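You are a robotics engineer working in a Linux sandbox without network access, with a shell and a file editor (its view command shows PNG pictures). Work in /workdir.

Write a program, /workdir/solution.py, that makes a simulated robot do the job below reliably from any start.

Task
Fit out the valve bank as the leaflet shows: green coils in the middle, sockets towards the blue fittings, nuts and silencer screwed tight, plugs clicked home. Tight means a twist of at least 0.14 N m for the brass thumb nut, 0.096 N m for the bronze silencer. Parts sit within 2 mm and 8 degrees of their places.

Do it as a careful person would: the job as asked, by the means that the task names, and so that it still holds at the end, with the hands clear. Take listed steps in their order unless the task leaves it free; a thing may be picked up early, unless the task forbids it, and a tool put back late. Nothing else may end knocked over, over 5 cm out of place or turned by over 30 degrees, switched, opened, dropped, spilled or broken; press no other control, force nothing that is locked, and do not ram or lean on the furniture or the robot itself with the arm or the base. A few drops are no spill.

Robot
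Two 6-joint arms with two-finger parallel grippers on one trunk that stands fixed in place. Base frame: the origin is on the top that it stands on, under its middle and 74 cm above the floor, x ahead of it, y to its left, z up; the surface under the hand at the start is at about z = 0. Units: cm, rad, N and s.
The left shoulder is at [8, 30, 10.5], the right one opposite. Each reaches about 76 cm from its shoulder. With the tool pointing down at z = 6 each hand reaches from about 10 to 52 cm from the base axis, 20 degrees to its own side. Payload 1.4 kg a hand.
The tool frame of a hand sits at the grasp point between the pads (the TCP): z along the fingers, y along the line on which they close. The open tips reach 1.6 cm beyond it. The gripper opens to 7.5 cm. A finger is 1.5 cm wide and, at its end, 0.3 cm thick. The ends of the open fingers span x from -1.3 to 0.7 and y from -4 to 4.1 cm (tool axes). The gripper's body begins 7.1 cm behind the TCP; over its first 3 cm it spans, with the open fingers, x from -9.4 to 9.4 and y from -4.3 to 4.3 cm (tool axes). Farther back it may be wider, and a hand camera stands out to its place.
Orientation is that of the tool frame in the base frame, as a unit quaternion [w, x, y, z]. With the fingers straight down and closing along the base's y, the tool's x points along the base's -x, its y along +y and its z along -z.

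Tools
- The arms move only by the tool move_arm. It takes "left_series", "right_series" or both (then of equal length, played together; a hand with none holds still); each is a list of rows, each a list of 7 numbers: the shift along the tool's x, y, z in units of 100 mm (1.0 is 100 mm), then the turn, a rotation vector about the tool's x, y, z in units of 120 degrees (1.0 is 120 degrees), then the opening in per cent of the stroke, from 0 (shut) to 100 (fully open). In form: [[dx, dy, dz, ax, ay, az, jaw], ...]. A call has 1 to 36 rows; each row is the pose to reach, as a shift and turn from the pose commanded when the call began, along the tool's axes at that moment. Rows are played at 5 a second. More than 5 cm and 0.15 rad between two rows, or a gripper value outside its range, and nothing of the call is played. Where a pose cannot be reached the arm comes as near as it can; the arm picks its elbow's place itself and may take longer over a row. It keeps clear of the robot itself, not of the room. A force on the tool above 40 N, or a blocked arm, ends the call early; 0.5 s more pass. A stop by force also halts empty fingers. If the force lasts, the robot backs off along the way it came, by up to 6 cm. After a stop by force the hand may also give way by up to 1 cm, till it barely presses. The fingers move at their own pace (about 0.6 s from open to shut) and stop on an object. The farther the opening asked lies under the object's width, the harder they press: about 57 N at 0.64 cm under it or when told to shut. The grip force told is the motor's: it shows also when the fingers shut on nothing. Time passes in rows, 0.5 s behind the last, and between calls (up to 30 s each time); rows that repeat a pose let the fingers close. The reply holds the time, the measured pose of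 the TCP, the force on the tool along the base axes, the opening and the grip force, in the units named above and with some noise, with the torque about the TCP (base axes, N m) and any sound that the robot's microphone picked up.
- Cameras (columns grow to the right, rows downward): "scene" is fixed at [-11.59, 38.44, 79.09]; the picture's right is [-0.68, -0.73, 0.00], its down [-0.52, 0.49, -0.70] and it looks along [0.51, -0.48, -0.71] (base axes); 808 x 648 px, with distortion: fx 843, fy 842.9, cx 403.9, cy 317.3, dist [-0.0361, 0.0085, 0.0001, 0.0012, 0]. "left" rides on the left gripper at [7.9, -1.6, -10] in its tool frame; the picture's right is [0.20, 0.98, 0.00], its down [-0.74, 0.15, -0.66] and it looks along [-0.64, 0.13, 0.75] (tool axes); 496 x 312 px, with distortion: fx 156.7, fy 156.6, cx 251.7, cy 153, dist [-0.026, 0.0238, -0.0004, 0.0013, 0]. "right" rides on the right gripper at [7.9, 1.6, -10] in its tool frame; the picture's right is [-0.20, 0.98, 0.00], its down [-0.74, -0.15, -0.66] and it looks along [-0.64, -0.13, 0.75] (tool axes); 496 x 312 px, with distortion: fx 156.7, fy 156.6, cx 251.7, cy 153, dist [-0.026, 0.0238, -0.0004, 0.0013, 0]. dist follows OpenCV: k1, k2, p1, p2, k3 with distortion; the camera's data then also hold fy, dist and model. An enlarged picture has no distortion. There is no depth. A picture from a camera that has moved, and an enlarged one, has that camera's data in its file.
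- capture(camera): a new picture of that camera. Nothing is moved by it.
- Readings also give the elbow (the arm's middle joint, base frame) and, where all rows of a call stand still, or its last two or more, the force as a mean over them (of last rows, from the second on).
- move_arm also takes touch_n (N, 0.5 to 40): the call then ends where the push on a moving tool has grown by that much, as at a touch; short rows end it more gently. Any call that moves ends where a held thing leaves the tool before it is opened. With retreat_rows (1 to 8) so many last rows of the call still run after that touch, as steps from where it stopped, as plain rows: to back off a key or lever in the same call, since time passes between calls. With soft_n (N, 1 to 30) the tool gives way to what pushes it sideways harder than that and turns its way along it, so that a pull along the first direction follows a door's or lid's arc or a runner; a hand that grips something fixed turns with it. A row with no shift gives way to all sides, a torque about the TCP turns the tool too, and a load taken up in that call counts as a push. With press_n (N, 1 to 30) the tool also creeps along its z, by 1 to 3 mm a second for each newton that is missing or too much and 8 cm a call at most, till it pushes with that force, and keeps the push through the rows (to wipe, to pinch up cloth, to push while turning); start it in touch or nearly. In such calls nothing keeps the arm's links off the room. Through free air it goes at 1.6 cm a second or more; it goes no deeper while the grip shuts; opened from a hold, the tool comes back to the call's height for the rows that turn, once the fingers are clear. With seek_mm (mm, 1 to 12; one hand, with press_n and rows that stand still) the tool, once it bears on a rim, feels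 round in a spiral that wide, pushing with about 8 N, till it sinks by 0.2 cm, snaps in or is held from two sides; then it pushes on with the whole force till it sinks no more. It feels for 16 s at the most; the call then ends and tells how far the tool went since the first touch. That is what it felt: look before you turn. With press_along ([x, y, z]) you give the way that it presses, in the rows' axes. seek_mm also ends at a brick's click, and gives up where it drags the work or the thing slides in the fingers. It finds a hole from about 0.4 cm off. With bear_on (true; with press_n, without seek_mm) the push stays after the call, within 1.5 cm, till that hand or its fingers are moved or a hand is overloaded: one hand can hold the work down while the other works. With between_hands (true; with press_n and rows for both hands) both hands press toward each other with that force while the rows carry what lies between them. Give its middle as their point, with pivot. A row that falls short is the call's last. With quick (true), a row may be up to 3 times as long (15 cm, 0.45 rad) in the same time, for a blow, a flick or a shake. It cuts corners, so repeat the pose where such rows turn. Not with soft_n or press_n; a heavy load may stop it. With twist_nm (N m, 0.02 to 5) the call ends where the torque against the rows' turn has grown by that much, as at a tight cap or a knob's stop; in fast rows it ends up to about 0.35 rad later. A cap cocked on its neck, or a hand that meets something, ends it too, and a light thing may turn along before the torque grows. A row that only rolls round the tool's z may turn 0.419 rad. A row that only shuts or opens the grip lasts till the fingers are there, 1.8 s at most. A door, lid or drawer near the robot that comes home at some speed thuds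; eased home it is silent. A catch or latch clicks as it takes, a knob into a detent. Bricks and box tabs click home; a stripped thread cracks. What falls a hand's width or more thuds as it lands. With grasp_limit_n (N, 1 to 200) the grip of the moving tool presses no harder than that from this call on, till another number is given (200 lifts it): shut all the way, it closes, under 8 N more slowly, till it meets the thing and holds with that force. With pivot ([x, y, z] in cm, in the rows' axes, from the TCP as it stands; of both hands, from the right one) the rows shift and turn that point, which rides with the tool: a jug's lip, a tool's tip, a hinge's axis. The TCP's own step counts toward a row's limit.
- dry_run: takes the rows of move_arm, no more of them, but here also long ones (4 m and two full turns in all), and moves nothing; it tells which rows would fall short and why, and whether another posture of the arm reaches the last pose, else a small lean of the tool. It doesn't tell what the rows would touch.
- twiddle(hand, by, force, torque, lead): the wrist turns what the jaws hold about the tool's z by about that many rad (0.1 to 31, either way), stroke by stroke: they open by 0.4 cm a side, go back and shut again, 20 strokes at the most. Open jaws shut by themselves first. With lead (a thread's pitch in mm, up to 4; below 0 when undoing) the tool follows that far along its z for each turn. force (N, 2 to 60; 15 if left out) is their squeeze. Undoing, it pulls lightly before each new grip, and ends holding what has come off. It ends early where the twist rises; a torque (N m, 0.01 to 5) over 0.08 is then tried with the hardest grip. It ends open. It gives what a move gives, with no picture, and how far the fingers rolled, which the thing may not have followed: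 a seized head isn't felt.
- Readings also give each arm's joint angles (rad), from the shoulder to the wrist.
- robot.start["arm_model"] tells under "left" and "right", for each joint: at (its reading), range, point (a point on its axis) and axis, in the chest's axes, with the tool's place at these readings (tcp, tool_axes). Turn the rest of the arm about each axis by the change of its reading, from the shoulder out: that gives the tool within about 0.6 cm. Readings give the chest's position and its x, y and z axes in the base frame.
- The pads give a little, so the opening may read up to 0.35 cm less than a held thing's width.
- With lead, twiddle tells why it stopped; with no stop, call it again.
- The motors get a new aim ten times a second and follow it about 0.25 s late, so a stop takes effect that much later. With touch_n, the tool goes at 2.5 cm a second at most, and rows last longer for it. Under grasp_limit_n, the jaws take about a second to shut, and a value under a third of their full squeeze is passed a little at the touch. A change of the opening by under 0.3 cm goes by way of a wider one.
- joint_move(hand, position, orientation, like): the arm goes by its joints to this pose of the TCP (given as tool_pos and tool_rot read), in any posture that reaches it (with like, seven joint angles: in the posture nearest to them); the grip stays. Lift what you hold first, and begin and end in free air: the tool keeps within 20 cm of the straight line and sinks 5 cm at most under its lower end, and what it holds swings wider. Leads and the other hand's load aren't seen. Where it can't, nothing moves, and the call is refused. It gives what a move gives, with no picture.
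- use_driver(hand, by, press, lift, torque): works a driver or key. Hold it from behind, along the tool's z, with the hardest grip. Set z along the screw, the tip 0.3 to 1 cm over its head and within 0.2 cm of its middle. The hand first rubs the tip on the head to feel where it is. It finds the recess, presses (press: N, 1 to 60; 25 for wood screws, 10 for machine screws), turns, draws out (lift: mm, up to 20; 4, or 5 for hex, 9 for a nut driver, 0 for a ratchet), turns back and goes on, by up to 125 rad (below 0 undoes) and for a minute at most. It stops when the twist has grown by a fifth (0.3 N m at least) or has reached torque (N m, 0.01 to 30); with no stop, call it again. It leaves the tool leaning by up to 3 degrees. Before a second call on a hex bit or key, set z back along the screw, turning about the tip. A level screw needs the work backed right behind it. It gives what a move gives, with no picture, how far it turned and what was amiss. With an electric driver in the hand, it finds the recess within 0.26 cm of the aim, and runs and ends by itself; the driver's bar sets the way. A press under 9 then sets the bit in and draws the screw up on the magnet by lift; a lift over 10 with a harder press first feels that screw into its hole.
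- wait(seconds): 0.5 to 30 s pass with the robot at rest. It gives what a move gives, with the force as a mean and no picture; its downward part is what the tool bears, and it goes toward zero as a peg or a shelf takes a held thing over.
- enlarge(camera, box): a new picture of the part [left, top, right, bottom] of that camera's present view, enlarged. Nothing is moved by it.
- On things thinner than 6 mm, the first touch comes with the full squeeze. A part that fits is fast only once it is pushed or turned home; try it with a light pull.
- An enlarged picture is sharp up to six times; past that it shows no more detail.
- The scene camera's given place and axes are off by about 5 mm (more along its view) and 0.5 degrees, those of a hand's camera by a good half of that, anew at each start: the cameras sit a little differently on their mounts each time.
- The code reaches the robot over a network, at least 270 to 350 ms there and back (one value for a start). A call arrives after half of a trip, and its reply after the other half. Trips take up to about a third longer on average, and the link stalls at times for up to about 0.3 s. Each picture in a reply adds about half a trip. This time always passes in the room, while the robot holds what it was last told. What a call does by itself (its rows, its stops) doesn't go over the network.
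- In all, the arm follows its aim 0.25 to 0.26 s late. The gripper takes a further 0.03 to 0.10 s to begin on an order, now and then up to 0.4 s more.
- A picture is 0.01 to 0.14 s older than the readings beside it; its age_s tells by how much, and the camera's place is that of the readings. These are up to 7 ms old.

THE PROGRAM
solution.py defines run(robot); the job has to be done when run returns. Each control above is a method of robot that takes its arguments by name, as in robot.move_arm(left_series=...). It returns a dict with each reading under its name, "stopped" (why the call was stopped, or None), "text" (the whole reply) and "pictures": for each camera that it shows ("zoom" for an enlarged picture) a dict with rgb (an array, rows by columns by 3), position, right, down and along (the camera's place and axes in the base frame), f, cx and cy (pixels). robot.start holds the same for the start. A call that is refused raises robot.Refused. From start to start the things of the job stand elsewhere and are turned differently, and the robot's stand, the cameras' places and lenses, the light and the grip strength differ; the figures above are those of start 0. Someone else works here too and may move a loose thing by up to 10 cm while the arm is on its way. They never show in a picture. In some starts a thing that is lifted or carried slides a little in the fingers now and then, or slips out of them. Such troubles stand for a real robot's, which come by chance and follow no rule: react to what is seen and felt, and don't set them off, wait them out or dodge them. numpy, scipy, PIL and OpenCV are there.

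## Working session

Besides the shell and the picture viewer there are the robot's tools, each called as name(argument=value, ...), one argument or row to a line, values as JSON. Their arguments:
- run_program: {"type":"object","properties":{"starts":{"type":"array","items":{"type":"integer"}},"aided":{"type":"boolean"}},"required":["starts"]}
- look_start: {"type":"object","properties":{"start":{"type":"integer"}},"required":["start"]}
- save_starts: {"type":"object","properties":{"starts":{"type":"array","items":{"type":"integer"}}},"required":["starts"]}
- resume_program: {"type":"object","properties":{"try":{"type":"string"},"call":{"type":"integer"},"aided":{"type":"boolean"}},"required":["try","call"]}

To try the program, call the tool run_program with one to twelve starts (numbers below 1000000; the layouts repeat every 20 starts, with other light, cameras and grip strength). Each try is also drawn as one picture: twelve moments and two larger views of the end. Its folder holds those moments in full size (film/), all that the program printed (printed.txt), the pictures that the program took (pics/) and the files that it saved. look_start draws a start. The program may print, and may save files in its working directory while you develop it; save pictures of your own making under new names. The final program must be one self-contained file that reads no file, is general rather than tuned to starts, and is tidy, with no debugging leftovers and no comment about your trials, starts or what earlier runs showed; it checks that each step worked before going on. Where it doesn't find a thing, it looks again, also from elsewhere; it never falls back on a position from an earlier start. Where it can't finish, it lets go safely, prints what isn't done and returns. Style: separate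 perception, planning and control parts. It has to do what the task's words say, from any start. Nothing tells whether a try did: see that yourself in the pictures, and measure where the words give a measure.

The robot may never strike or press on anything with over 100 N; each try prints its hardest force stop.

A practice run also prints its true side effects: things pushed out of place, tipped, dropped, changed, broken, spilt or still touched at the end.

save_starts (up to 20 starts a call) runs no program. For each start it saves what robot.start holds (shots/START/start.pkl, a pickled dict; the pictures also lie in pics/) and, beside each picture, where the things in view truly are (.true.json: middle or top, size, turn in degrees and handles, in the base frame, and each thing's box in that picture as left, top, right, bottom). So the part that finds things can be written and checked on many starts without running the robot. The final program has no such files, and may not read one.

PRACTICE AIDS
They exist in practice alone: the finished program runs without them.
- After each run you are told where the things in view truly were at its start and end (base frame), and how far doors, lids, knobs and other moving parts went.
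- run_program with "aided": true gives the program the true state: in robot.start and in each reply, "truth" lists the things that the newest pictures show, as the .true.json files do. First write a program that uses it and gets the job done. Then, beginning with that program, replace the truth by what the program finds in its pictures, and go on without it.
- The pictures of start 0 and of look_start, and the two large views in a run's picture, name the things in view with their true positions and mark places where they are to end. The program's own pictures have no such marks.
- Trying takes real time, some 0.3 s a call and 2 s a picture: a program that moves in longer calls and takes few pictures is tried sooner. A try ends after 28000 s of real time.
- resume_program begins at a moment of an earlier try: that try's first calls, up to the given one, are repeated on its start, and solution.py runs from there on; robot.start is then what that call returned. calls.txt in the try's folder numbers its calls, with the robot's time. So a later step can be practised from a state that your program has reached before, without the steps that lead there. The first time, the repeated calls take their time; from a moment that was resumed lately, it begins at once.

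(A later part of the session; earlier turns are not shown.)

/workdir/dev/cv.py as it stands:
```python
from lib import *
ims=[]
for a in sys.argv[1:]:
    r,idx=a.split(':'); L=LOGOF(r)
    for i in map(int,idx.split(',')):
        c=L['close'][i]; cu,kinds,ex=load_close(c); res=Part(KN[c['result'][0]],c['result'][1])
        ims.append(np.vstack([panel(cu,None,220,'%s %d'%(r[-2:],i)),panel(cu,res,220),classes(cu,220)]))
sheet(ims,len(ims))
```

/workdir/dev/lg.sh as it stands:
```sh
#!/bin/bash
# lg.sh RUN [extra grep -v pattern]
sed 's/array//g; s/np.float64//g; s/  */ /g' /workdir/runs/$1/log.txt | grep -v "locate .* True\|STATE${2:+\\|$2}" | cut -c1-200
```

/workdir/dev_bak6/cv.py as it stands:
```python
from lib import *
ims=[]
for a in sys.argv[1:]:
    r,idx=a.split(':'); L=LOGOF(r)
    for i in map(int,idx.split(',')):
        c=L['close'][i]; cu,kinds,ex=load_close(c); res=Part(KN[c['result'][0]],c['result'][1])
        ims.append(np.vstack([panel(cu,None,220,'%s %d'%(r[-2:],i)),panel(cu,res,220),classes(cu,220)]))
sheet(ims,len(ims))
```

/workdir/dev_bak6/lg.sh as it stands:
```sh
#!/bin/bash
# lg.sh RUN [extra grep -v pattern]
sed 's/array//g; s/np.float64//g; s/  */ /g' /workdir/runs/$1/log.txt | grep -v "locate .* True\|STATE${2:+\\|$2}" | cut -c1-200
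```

```bash
cd /workdir/dev; ./lg.sh 030_start73 | sed -n '/DONE coil 3/,$p' | head -30 | cut -c1-200; echo; ./lg.sh 030_start76 | grep -B6 -A4 "fell short" | cut -c1-200; echo;  ./lg.sh 030_start60 | grep -B6 -A4 "fell short" | cut -c1-200
```

```text
149 254 # DONE coil 3 (([0.2, 0. , 5.5]), 0, -91.0)
149 254 route [-16.05 32.11 3.41] cost 61.12 left cpu 1.8
150 265 > move_arm {} | | left hand out of reach, approached as far as the arm can: row 26 (row 26: the arm would meet the robot's body; short by 2.0 cm and 0.07 rad)
151 266 !! coil 4: the left arm did not get there: it fell short
154 270 locate left False 0.67 3 [ 0. -0.02 -0. ] [-0.05 -0.02 -0.01] at [-16.34 38.35 11.84]
154 270 # recovered; missing [0, 0, 0, 0, 0]
154 270 route [-16.05 32.11 3.41] cost 64.12 left cpu 1.9
155 275 > move_arm {} | | left hand out of reach, approached as far as the arm can: row 1 (row 1: the arm would meet the robot's body; short by 0.6 cm and 0.035 rad)
156 276 !! coil 4: the left arm did not get there: it fell short
159 280 locate left False 0.00 0 [0. 0. 0.] [-0. -0. -0.] at [-16.81 39.01 12.38]
159 280 # recovered; missing [0, 0, 0, 0, 0]
159 280 route [-16.05 32.11 3.41] cost 67.12 left cpu 1.8
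160 286 > move_arm {} | | left hand out of reach, approached as far as the arm can: row 9 (row 9: the arm would meet the robot's body; short by 1.5 cm and 0.07 rad)
161 287 !! coil 4: the left arm did not get there: it fell short
164 291 locate left False 0.00 0 [0. 0. 0.] [ 0. -0. 0.] at [-20.05 39.76 12.74]
164 291 # recovered; missing [0, 0, 0, 0, 0]
164 291 route [-16.05 32.11 3.41] cost 70.12 left cpu 1.9
165 298 > move_arm {} | | left hand out of reach, approached as far as the arm can: row 10 (row 10: the arm would meet the robot's body; short by 1.3 cm and 0.052 rad)
166 299 !! coil 4: the left arm did not get there: it fell short
169 303 locate left False 0.00 0 [0. 0. 0.] [ 0. -0. 0.] at [-20.29 39.7 12.69]
169 303 # recovered; missing [0, 0, 0, 0, 0]
169 303 route [-16.05 32.11 3.41] cost 73.12 left cpu 1.8
170 309 > move_arm {} | | left hand out of reach, approached as far as the arm can: row 10 (row 10: the arm would meet the robot's body; short by 1.5 cm and 0.07 rad)
171 310 !! coil 4: the left arm did not get there: it fell short
172 313 > move_arm {} | | left hand out of reach, approached as far as the arm can: row 9 (row 9: the arm would meet the robot's body; short by 0.4 cm and 0.035 rad)
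174 314 locate left False 0.00 0 [0. 0. 0.] [-0. -0. 0.] at [-20.03 39.47 12.44]
174 314 # recovered; missing [0, 0, 0, 0, 0]
174 314 route [-16.05 32.11 3.41] cost 76.12 left cpu 1.7
175 320 > move_arm {} | | left hand out of reach, approached as far as the arm can: row 10 (row 10: the arm would meet the robot's body; short by 2.2 cm and 0.105 rad)
176 321 !! coil 4: the left arm did not get there: it fell short

209 364 height 1.20 est [ 6.35 20.2 4.18] err [ 0.05 0. -0.02] tilt 90 yaw -169.0
210 368 # lined [ 5.93 18.05 2.98] lean 0 est [ 6.45 20.09 3.63] err [ 0.05 -0.01 -0.07] tilt 90 yaw 179.0
213 373 # set down [ 5.93 18.05 2.98] tilt 90
213 373 route [ 6.49 20.14 2.98] cost 1.65 left cpu 1.8
216 381 Closeup 45 green coil 1 [ 6.37 20.15 3.01] tilt 90 [0.29 0.55] ('moved', ([-0.12, 0.01, 0.03]), ([ 0.24, -0.05, -1.58]))
216 381 route [ 6.37 20.15 3.01] cost 1.40 left cpu 0.0
221 392 !! coil 3: the left arm did not get there: it fell short
224 396 # recovered; missing [0, 0, 0, 0, 0]
224 396 route [ 6.37 20.15 3.01] cost 2.42 left cpu 1.9
227 407 Closeup 46 green coil 2 [ 6.33 20.23 3. ] tilt 90 [0.55 0.77] ('moved', ([-0.04, 0.08, -0.02]), ([-0.13, 0.36, 0.25]))
227 407 route [ 6.33 20.23 3. ] cost 1.99 left cpu 0.0

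262 494 # inserted coil 2 est [0.18 5.25 5.61] err [-0.02 0.05 0.01] tilt 1 yaw -91.0
267 499 SeatCloseup 52 green coil 2 [0.2 5.24 5.52] tilt 0 [0.69 0.8 ] ('moved', ([-0.01, 0.04, 0.04]), ([0.34, 0.28, 0.04]))
267 499 # DONE coil 2 (([0.2, 5.2, 5.5]), 0, -90.0)
267 499 route [ 7.34 11.52 3. ] cost 41.00 left cpu 2.1
270 508 Closeup 53 green coil 2 [ 7.32 11.52 2.99] tilt 90 [0.46 0.68] ('moved', ([-0.01, 0. , -0.01]), ([ 0. , 0. , -0.02]))
270 508 route [ 7.32 11.52 2.99] cost 40.70 left cpu 0.0
273 515 !! coil 3: the left arm did not get there: it fell short
276 518 # recovered; missing [0, 0, 0, 0, 0]
276 518 route [ 7.32 11.52 2.99] cost 41.07 left cpu 2.0
279 528 Closeup 54 green coil 2 [ 7.35 11.49 3. ] tilt 90 [0.66 0.7 ] ('moved', ([ 0.03, -0.03, 0.01]), ([-0.39, -0.16, 0.44]))
279 528 route [ 7.35 11.49 3. ] cost 40.77 left cpu 0.0
281 533 !! coil 3: the left arm did not get there: it fell short
284 536 # recovered; missing [0, 0, 0, 0, 0]
284 536 route [ 7.35 11.49 3. ] cost 41.10 right cpu 2.0
288 551 Closeup 55 green coil 2 [ 7.32 11.52 3.01] tilt 90 [0.67 0.75] ('moved', ([-0.03, 0.03, 0. ]), ([ 0. , -0.22, -0.4 ]))
288 551 route [ 7.32 11.52 3.01] cost 40.81 right cpu 0.0
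```

```bash
cd /workdir/dev; ./lg.sh 030_start73 | grep -n "Closeup.*black coil\|DROP\|survey\|recovered" | grep -v Held | head -14 | cut -c1-330; echo; ./lg.sh 030_start63 | sed -n '/DONE coil 3/,$p' | head -40 | cut -c1-160; echo; ./lg.sh 030_start68 | sed -n '/DONE coil 3/,$p' | head -60 | cut -c1-160
```

```text
1:9 10 Closeup 0 black coil 2 [-0.44 18.49 3.03] tilt 0 [0.82 0.66] 
2:10 10 Closeup 1 black coil 2 [-16.05 32.11 3.41] tilt 97 [0.77 0.54] 
15:43 71 survey missing [0, 0, 0, 0, 0] leaflet [21.2 -2.8] ['bla [-0. 18. 3.] 0 e0.1', 'bla [-16. 32. 3.] 97 e17.1', 'gre [-0. 25. 3.] 0 e0.1', 'gre [11. 19. 3.] 0 e0.1', 'plu [ 3. -22. 3.] 0 e0.1', 'nu
18:47 82 Closeup 14 black coil 2 [-0.49 18.51 3.01] tilt 0 [0.78 0.8 ] ('moved', ([-0.06, 0.02, -0.02]), ([0.38, 0.18, 0.49]))
22:53 94 !! DROP black coil 3 5 [ 0.37 11.69 9.93]
24:59 99 Closeup 16 black coil 2 [-1.92 17.08 3.01] tilt 0 [0.76 0.73] 
25:59 99 # recovered; missing [0, 0, 0, 0, 0]
28:62 109 Closeup 17 black coil 2 [-1.93 17.08 3.09] tilt 0 [0.77 0.7 ] ('moved', ([-0.02, -0.01, 0.08]), ([-0.05, -0.14, 0.46]))
42:92 166 SeatCloseup 22 black coil 2 [ 0.2 10.36 5.51] tilt 1 [0.68 0.7 ] ('moved', ([-0.01, -0.04, 0.03]), ([ 0.93, -0.21, 0.74]))
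75:154 270 # recovered; missing [0, 0, 0, 0, 0]
80:159 280 # recovered; missing [0, 0, 0, 0, 0]
85:164 291 # recovered; missing [0, 0, 0, 0, 0]
90:169 303 # recovered; missing [0, 0, 0, 0, 0]
96:174 314 # recovered; missing [0, 0, 0, 0, 0]

185 292 # DONE coil 3 (([0.2, 0. , 5.5]), 0, -89.0)
185 292 route [11.02 24.99 2.98] cost 0.32 left cpu 0.0
188 299 Closeup 41 black coil 2 [11.01 24.97 2.95] tilt 0 [0.88 0.78] ('moved', ([-0.01, -0.03, -0.02]), ([-0.17, -0.18, -0.57]))
188 299 route [11.01 24.97 2.95] cost 0.02 left cpu 0.0
194 308 HeldCloseup 42 black coil 2 [1.33 0.01 0.47] tilt 163 [0.85 0.7 ] ('moved', ([ 0.05, 0.01, -0.23]), ([0.24, 1.64, 0.61]))
194 308 # picked left black coil [11.01 24.97 2.95] lean 15 w 2.93 est [10.63 25.02 5.49] err [-0.07 0.02 0.09] tilt 1 yaw -91.0
195 313 !! DROP black coil 9 13 [ 3.56 -0.66 11.64]
197 316 !! coil 4: dropped
201 318 Closeup 43 black coil 2 [11.91 0.53 2.96] tilt 180 [0.85 0.72] 
202 318 Closeup 44 nut 0 [ 17.55 -17.97 3.49] tilt 0 [0. 0.] 
202 318 # recovered; missing [0, 0, 0, 2, 0]
202 318 route [11.91 0.53 2.96] cost inf None cpu 1.8
202 318 !! coil 4: no black coil is found that a hand can take
206 325 Closeup 45 black coil 2 [11.91 0.53 2.98] tilt 180 [0.85 0.71] 
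207 325 Closeup 46 nut 0 [ 17.57 -17.98 3.49] tilt 0 [0. 0.] 
207 325 # recovered; missing [0, 0, 0, 2, 0]
207 325 route [11.91 0.53 2.98] cost inf None cpu 1.8
207 325 !! coil 4: no black coil is found that a hand can take
211 332 Closeup 47 black coil 2 [11.91 0.52 2.98] tilt 180 [0.83 0.73] 
212 332 Closeup 48 nut 0 [ 17.58 -18.06 3.49] tilt 0 [0. 0.] 
212 332 # recovered; missing [0, 0, 0, 2, 0]
212 332 route [11.91 0.52 2.98] cost inf None cpu 1.9
212 332 !! coil 4: no black coil is found that a hand can take
216 338 Closeup 49 black coil 2 [11.91 0.53 2.98] tilt 180 [0.85 0.72] 
217 338 Closeup 50 nut 0 [ 17.65 -17.97 3.49] tilt 0 [0. 0.] 
217 338 # recovered; missing [0, 0, 0, 2, 0]
217 338 route [11.91 0.53 2.98] cost inf None cpu 1.9
217 338 !! coil 4: no black coil is found that a hand can take
221 345 Closeup 51 black coil 2 [11.91 0.53 3. ] tilt 180 [0.84 0.73] 
222 345 Closeup 52 nut 0 [ 17.78 -18.1 3.49] tilt 0 [0. 0.] 
222 345 # recovered; missing [0, 0, 0, 2, 0]
222 345 route [11.91 0.53 3. ] cost inf None cpu 1.7
222 345 !! coil 4: no black coil is found that a hand can take
226 351 Closeup 53 black coil 2 [11.89 0.53 2.99] tilt 180 [0.84 0.73] 
227 351 Closeup 54 nut 0 [ 17.98 -18.22 2.55] tilt 139 [0.16 0.34] 
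227 351 # recovered; missing [0, 0, 0, 2, 0]
227 351 route [11.89 0.53 2.99] cost inf None cpu 1.6
227 351 !! coil 4: no black coil is found that a hand can take
231 357 Closeup 55 black coil 2 [11.9 0.53 2.98] tilt 180 [0.83 0.74] 
232 357 Closeup 56 nut 0 [ 17.95 -18.06 2.63] tilt 135 [0.17 0.26] 

199 318 # DONE coil 3 (([0.2, 0. , 5.5]), 0, -91.0)
199 318 route [11. 25. 2.97] cost 0.32 left cpu 0.0
202 325 Closeup 42 black coil 2 [11.06 24.97 2.97] tilt 1 [0.83 0.77] ('moved', ([ 0.06, -0.02, 0. ]), ([0.67, 0.05, 0.43]))
202 325 route [11.06 24.97 2.97] cost 0.02 left cpu 0.0
207 333 HeldCloseup 43 black coil 2 [1.27 0.03 0.64] tilt 164 [0.82 0.73] ('moved', ([-0.01, 0.03, -0.06]), ([-1.26, 0.78, -0.4 ]))
207 333 # picked left black coil [11.06 24.97 2.97] lean 15 w 2.96 est [10.86 25.08 5.46] err [ 0.06 -0.02 0.06] tilt 1 yaw -90.0
208 337 !! DROP black coil 8 12 [ 4.23 0.04 11.53]
210 340 !! coil 4: dropped
214 343 Closeup 44 black coil 2 [11.73 -1.53 4.19] tilt 156 [0.62 0.53] 
214 343 # recovered; missing [0, 0, 0, 0, 0]
214 343 route [11.73 -1.53 4.19] cost inf None cpu 1.7
214 343 !! coil 4: no black coil is found that a hand can take
218 350 Closeup 45 black coil 2 [14.05 -1.47 3.41] tilt 25 [0.7 0.57] 
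218 350 # recovered; missing [0, 0, 0, 0, 0]
218 350 route [14.05 -1.47 3.41] cost 1.38 right cpu 0.7
222 364 Closeup 46 black coil 1 [14.58 -2.23 3.67] tilt 9 [0.38 0.56] ('moved', ([ 0.53, -0.76, 0.26]), ([ -8.86, -13.76, -13.23]))
222 364 route [14.58 -2.23 3.67] cost 1.34 left cpu 0.0
226 378 Closeup 47 black coil 2 [14.7 -2.2 3.39] tilt 15 [0.74 0.65] ('moved', ([ 0.12, 0.03, -0.28]), ([2.33, 5.34, 0.84]))
226 378 route [14.7 -2.2 3.39] cost 0.46 left cpu 0.0
232 391 !! coil 4: the black coil is not in the hand as it should be
233 392 > move_arm {} | stopped in row 1 (left hand): the held thing left the tool | 
237 397 Closeup 48 black coil 2 [14.18 -2.36 3.01] tilt 162 [0.56 0.89] 
237 397 route [14.18 -2.36 3.01] cost inf None cpu 1.6
237 397 !! coil 4: no black coil is found that a hand can take
241 403 Closeup 49 black coil 2 [14.19 -2.44 2.97] tilt 161 [0.63 0.9 ] 
241 403 # recovered; missing [0, 0, 0, 0, 0]
241 403 route [14.19 -2.44 2.97] cost inf None cpu 1.8
241 403 !! coil 4: no black coil is found that a hand can take
245 409 Closeup 50 black coil 2 [14.24 -2.47 2.92] tilt 161 [0.63 0.89] 
245 409 # recovered; missing [0, 0, 0, 0, 0]
245 409 route [14.24 -2.47 2.92] cost inf None cpu 1.7
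245 409 !! coil 4: no black coil is found that a hand can take
249 414 Closeup 51 black coil 2 [14.23 -2.46 2.92] tilt 161 [0.63 0.84] 
249 414 # recovered; missing [0, 0, 0, 0, 0]
249 414 route [14.23 -2.46 2.92] cost inf None cpu 1.7
249 414 !! coil 4: no black coil is found that a hand can take
253 420 Closeup 52 black coil 2 [14.2 -2.45 2.95] tilt 161 [0.75 0.85] 
253 420 # recovered; missing [0, 0, 0, 0, 0]
253 420 route [14.2 -2.45 2.95] cost inf None cpu 1.7
253 420 !! coil 4: no black coil is found that a hand can take
257 426 Closeup 53 black coil 2 [14.05 -2.38 3.08] tilt 90 [0.72 0.73] 
257 426 # recovered; missing [0, 0, 0, 0, 0]
257 426 route [14.05 -2.38 3.08] cost 2.70 left cpu 1.6
260 434 Closeup 54 black coil 2 [14.07 -2.48 2.97] tilt 160 [0.88 0.77] ('moved', ([ 0.03, -0.09, -0.11]), ([-82.24, 14.79, 29.8 ]))
260 434 route [14.07 -2.48 2.97] cost inf None cpu 0.0
260 434 !! coil 4: no hand can take the black coil
263 439 # recovered; missing [0, 0, 0, 0, 0]
263 439 route [14.07 -2.48 2.97] cost inf None cpu 1.7
263 439 !! coil 4: no black coil is found that a hand can take
267 444 Closeup 55 black coil 2 [14.29 -2.56 3.07] tilt 0 [0.87 0.55] 
267 444 # recovered; missing [0, 0, 0, 0, 0]
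267 444 route [14.29 -2.56 3.07] cost 1.21 right cpu 0.8
271 458 Closeup 56 black coil 1 [12.75 -3.67 5.28] tilt 137 [0.5 0.52] ('moved', ([-1.54, -1.11, 2.21]), ([ 87.38, -107.51, 14.94]))
271 458 route [12.75 -3.67 5.28] cost inf None cpu 0.0
271 458 !! coil 4: no hand can take the black coil
274 465 # recovered; missing [0, 0, 0, 0, 0]
274 465 route [12.75 -3.67 5.28] cost inf None cpu 1.9
274 465 !! coil 4: no black coil is found that a hand can take
278 471 Closeup 57 black coil 2 [14.02 -2.5 2.92] tilt 159 [0.65 0.82] 
278 471 # recovered; missing [0, 0, 0, 0, 0]
```

```bash
cd /workdir/dev; python3 cv.py 030_start73:1 030_start60:53,55 030_start76:45,46 030_start68:48,53,55; ./lg.sh 030_start62 'Held\|height' | sed -n '/DONE coil 1/,$p' | head -70 | cut -c1-170
```

```text
88 139 # DONE coil 1 (([ 0.2, 10.4, 5.5]), 0, -91.0)
88 139 route [-9.32 26.74 1.58] cost 4.10 left cpu 0.9
88 139 route [15.22 18.43 2.99] cost 0.18 left cpu 0.0
91 148 Closeup 22 green coil 2 [15.16 18.35 2.97] tilt 1 [0.64 0.77] ('moved', ([-0.06, -0.08, -0.03]), ([-0.3 , -0.23, 0.62]))
91 148 route [15.16 18.35 2.97] cost -0.12 left cpu 0.0
96 157 # picked left green coil [15.16 18.35 2.97] lean 1 w 2.96 est [15.09 18.44 5.33] err [-0.01 0.04 -0.07] tilt 0 yaw 149.0
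97 163 !! DROP green coil 16 20 [ 0.91 6.63 13.8 ]
99 165 !! coil 2: dropped
103 168 Closeup 24 green coil 2 [7.59 4.36 4.71] tilt 90 [0.65 0.68] 
103 168 # recovered; missing [0, 0, 0, 0, 0]
103 168 route [-9.32 26.74 1.58] cost 3.95 left cpu 0.8
103 168 route [7.59 4.36 4.71] cost 10.76 right cpu 1.7
106 177 Closeup 25 green coil 1 [-9.35 26.73 1.54] tilt 0 [0.17 0.85] ('moved', ([-0.03, -0.01, -0.05]), ([ 0.47, -0.16, 0.31]))
106 177 route [-9.35 26.73 1.54] cost 3.85 left cpu 0.0
111 185 # picked left green coil [-9.35 26.73 1.54] lean 30 w 3.36 est [-9.07 26.69 4.26] err [ 0.03 -0.01 0.16] tilt 0 yaw -2.0
115 194 !! coil 2: the green coil is not in the hand as it should be
119 203 !! DROP green coil 10 11 [ 5.78 17.41 8.65]
121 207 !! coil 2: dropped
125 210 Closeup 29 green coil 2 [ 5.83 15.74 3.1 ] tilt 1 [0.65 0.79] 
125 210 # recovered; missing [0, 0, 0, 0, 0]
125 210 route [7.59 4.36 4.71] cost 11.07 right cpu 2.2
125 210 route [ 5.83 15.74 3.1 ] cost 0.18 left cpu 0.0
128 220 Closeup 30 green coil 2 [ 5.82 15.7 3.02] tilt 1 [0.62 0.82] ('moved', ([-0.01, -0.04, -0.08]), ([ 0.45, -0.15, 0.17]))
128 220 route [ 5.82 15.7 3.02] cost -0.12 left cpu 0.0
135 231 # picked left green coil [ 5.82 15.7 3.02] lean 1 w 2.92 est [ 5.88 15.74 5.59] err [-0.02 0.14 0.09] tilt 0 yaw -88.0
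136 235 !! DROP green coil 4 7 [ 1.76 7.34 11.38]
138 238 !! coil 2: dropped
142 241 Closeup 32 green coil 2 [1.94 7.28 5.7 ] tilt 5 [0.67 0.77] 
142 241 # recovered; missing [0, 0, 0, 0, 0]
142 241 route [7.59 4.36 4.71] cost 34.43 right cpu 2.0
142 241 route [1.94 7.28 5.7 ] cost 38.63 left cpu 0.9
146 257 Closeup 33 green coil 1 [7.52 4.34 4.68] tilt 91 [-0.17 0.82] ('moved', ([-0.07, -0.03, -0.03]), ([0.2 , 0.27, 0.11]))
146 257 route [7.52 4.34 4.68] cost 35.12 right cpu 0.0
150 264 !! coil 2: the right arm did not get there: it fell short
153 267 # recovered; missing [0, 1, 0, 0, 0]
153 267 route [1.94 7.28 5.7 ] cost 38.63 left cpu 0.8
157 279 Closeup 34 green coil 2 [1.94 7.27 5.68] tilt 5 [0.67 0.76] ('moved', ([-0. , -0.01, -0.02]), ([0.57, 0. , 0.16]))
157 279 route [1.94 7.27 5.68] cost 38.34 left cpu 0.0
160 286 !! coil 2: the left arm did not get there: it fell short
164 289 Closeup 35 green coil 2 [7.54 4.39 4.71] tilt 90 [0.57 0.73] 
164 289 # recovered; missing [0, 0, 0, 0, 0]
164 289 route [1.94 7.27 5.68] cost 38.74 right cpu 0.9
164 289 route [7.54 4.39 4.71] cost 36.49 right cpu 1.8
168 304 Closeup 36 green coil 1 [7.51 4.33 4.65] tilt 91 [-0.23 0.87] ('moved', ([-0.03, -0.06, -0.07]), ([-0.18, 0.96, 0.07]))
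168 304 route [7.51 4.33 4.65] cost 38.82 right cpu 0.0
172 311 !! coil 2: the right arm did not get there: it fell short
175 315 # recovered; missing [0, 1, 0, 0, 0]
175 315 route [1.94 7.27 5.68] cost 38.74 right cpu 0.8
178 323 Closeup 37 green coil 2 [1.91 7.27 5.74] tilt 6 [0.76 0.83] ('moved', ([-0.04, 0. , 0.06]), ([-0.78, 0.55, -0.5 ]))
178 323 route [1.91 7.27 5.74] cost 38.44 right cpu 0.0
181 329 !! coil 2: the right arm did not get there: it fell short
185 333 Closeup 38 green coil 2 [7.51 4.39 4.74] tilt 90 [0.68 0.72] 
185 333 # recovered; missing [0, 0, 0, 0, 0]
185 333 route [1.91 7.27 5.74] cost 39.28 right cpu 0.8
185 333 route [7.51 4.39 4.74] cost 39.43 right cpu 1.8
188 345 Closeup 39 green coil 2 [2.01 7.23 5.82] tilt 5 [0.34 0.76] ('moved', ([ 0.1 , -0.03, 0.08]), ([ 0.22, -0.41, 0.08]))
188 345 route [2.01 7.23 5.82] cost 39.08 right cpu 0.0
191 352 !! coil 2: the right arm did not get there: it fell short
194 355 # recovered; missing [0, 1, 0, 0, 0]
194 355 route [2.01 7.23 5.82] cost 39.87 left cpu 0.8
198 369 Closeup 40 green coil 2 [1.93 7.28 5.7 ] tilt 6 [0.71 0.64] ('moved', ([-0.08, 0.05, -0.12]), ([1.21, 0.41, 0.91]))
199 369 Closeup 41 green coil 1 [5.09 4.29 4.7 ] tilt 90 [0.37 0.49] 
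199 369 route [1.93 7.28 5.7 ] cost 39.57 left cpu 0.0
202 380 !! coil 2: the left arm did not get there: it fell short
206 384 Closeup 42 green coil 1 [6.1 4.13 4.63] tilt 90 [0.54 0.48] 
206 384 # recovered; missing [0, 1, 0, 0, 0]
206 384 route [1.93 7.28 5.7 ] cost 40.01 left cpu 0.8
209 396 Closeup 43 green coil 1 [1.93 7.24 5.8 ] tilt 7 [0.2 0.75] ('moved', ([-0. , -0.05, 0.1 ]), ([-1.33, 1.01, -0.97]))
210 396 Closeup 44 green coil 1 [7.51 4.31 4.7 ] tilt 90 [0.26 0.74] 
210 396 route [1.93 7.24 5.8 ] cost 39.75 left cpu 0.0
```

View /workdir/v/a.png

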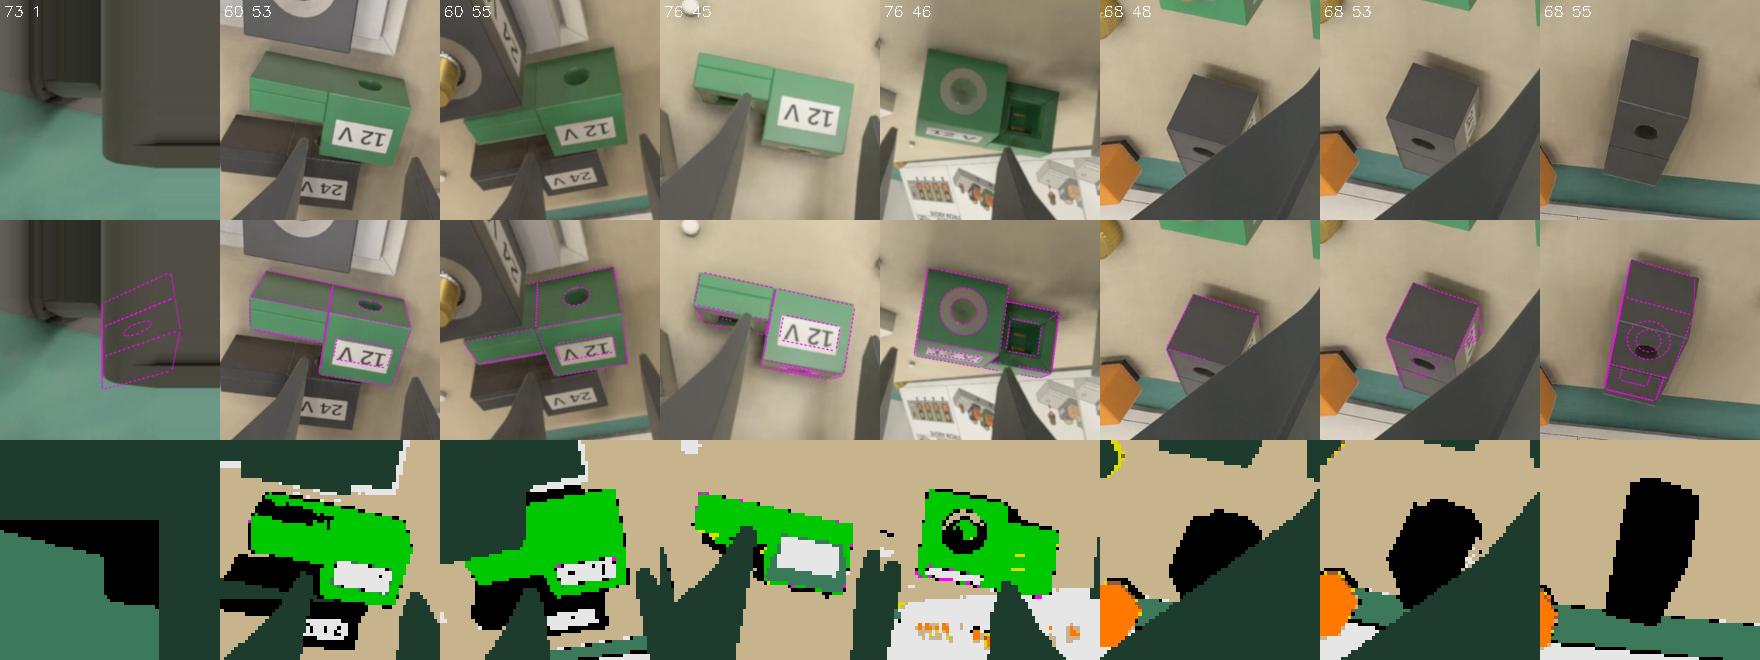

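```bash
cd /workdir/dev; ls; wc -l p*.py; cat build.sh; cat y_drop.py
```

```text
an3.py
an4.py
an5.py
an6.py
an7.py
an8.py
an9.py
b1.py
b2.py
b3.py
base.py
boxes1.pkl
boxes2.pkl
build.sh
c1.py
c2.py
c3.py
c4.py
c5.py
c6.py
caps.pkl
col.pkl
cv.py
e.py
ed.py
ex1.py
ex2.py
ex3.py
ex4.py
lg.sh
lib.py
loc8.pkl
man.pkl
meas.py
mock.py
old_p8.py
p0_geom.py
p1_shape.py
p1b_things.py
p1c_arm.py
p2_fit.py
p3_recognise.py
p4_arm.py
p5_scene.py
p6_plan.py
p7_control.py
p8_job.py
par.py
probe.pkl
pv.py
s1.py
s2.py
s3.py
s4.py
s5.py
t1.py
t10.py
t11.py
t12.py
t13.py
t14.py
t15.py
t16.py
t2.py
t3.py
t4.py
t5.py
t6.py
t7.py
t8.py
t9.py
views8.pkl
x1.py
x2.py
x3.py
x4.py
x5.py
y_drop.py
z_dev.py
   117 p0_geom.py
   123 p1_shape.py
   198 p1b_things.py
    77 p1c_arm.py
   195 p2_fit.py
   230 p3_recognise.py
    87 p4_arm.py
   195 p5_scene.py
   347 p6_plan.py
   121 p7_control.py
   401 p8_job.py
   116 par.py
     8 pv.py
  2215 total
#!/bin/bash
# build.sh [extra files]: concatenates the parts into solution.py
cd /workdir/dev; cat p0_geom.py p1_shape.py p1b_things.py p1c_arm.py p2_fit.py p3_recognise.py p4_arm.py p5_scene.py p6_plan.py p7_control.py p8_job.py "$@" > ../solution.py; python3 -m py_compile ../solution.py

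# ---- development only: lets held parts fall on purpose, to practise the recovery
import random
DROPS = {'black coil': 3, 'green coil': 3}
LAST = 4
_follow = Arm.follow
def follow(s, waypoints, pace=1.0, shake=0.0):
    rng = LOG.setdefault('rng', random.Random(float(s.read[0, 3])))
    if s.held and pace == 1.0 and DROPS.get(s.held.kind.name, 0) > 0 and rng.random() < .65:
        aims = s.linkage.tool(spaced(s.linkage, [s.linkage.solve(s.aim), *waypoints], pace))[:36]
        k = rng.randrange(min(3, len(aims) - 1), len(aims)); DROPS[s.held.kind.name] -= 1
        s.play(aims[:k + 1]); say('!! DROP', s.held.kind.name, k, len(aims), apply(s.tool, s.held.middle))
        s.open(min(s.width + 1.5, 7.5)); s.shut()
        raise Setback('dropped')
    return _follow(s, waypoints, pace, shake)
Arm.follow = follow
STEPS = STEPS[:LAST]
```

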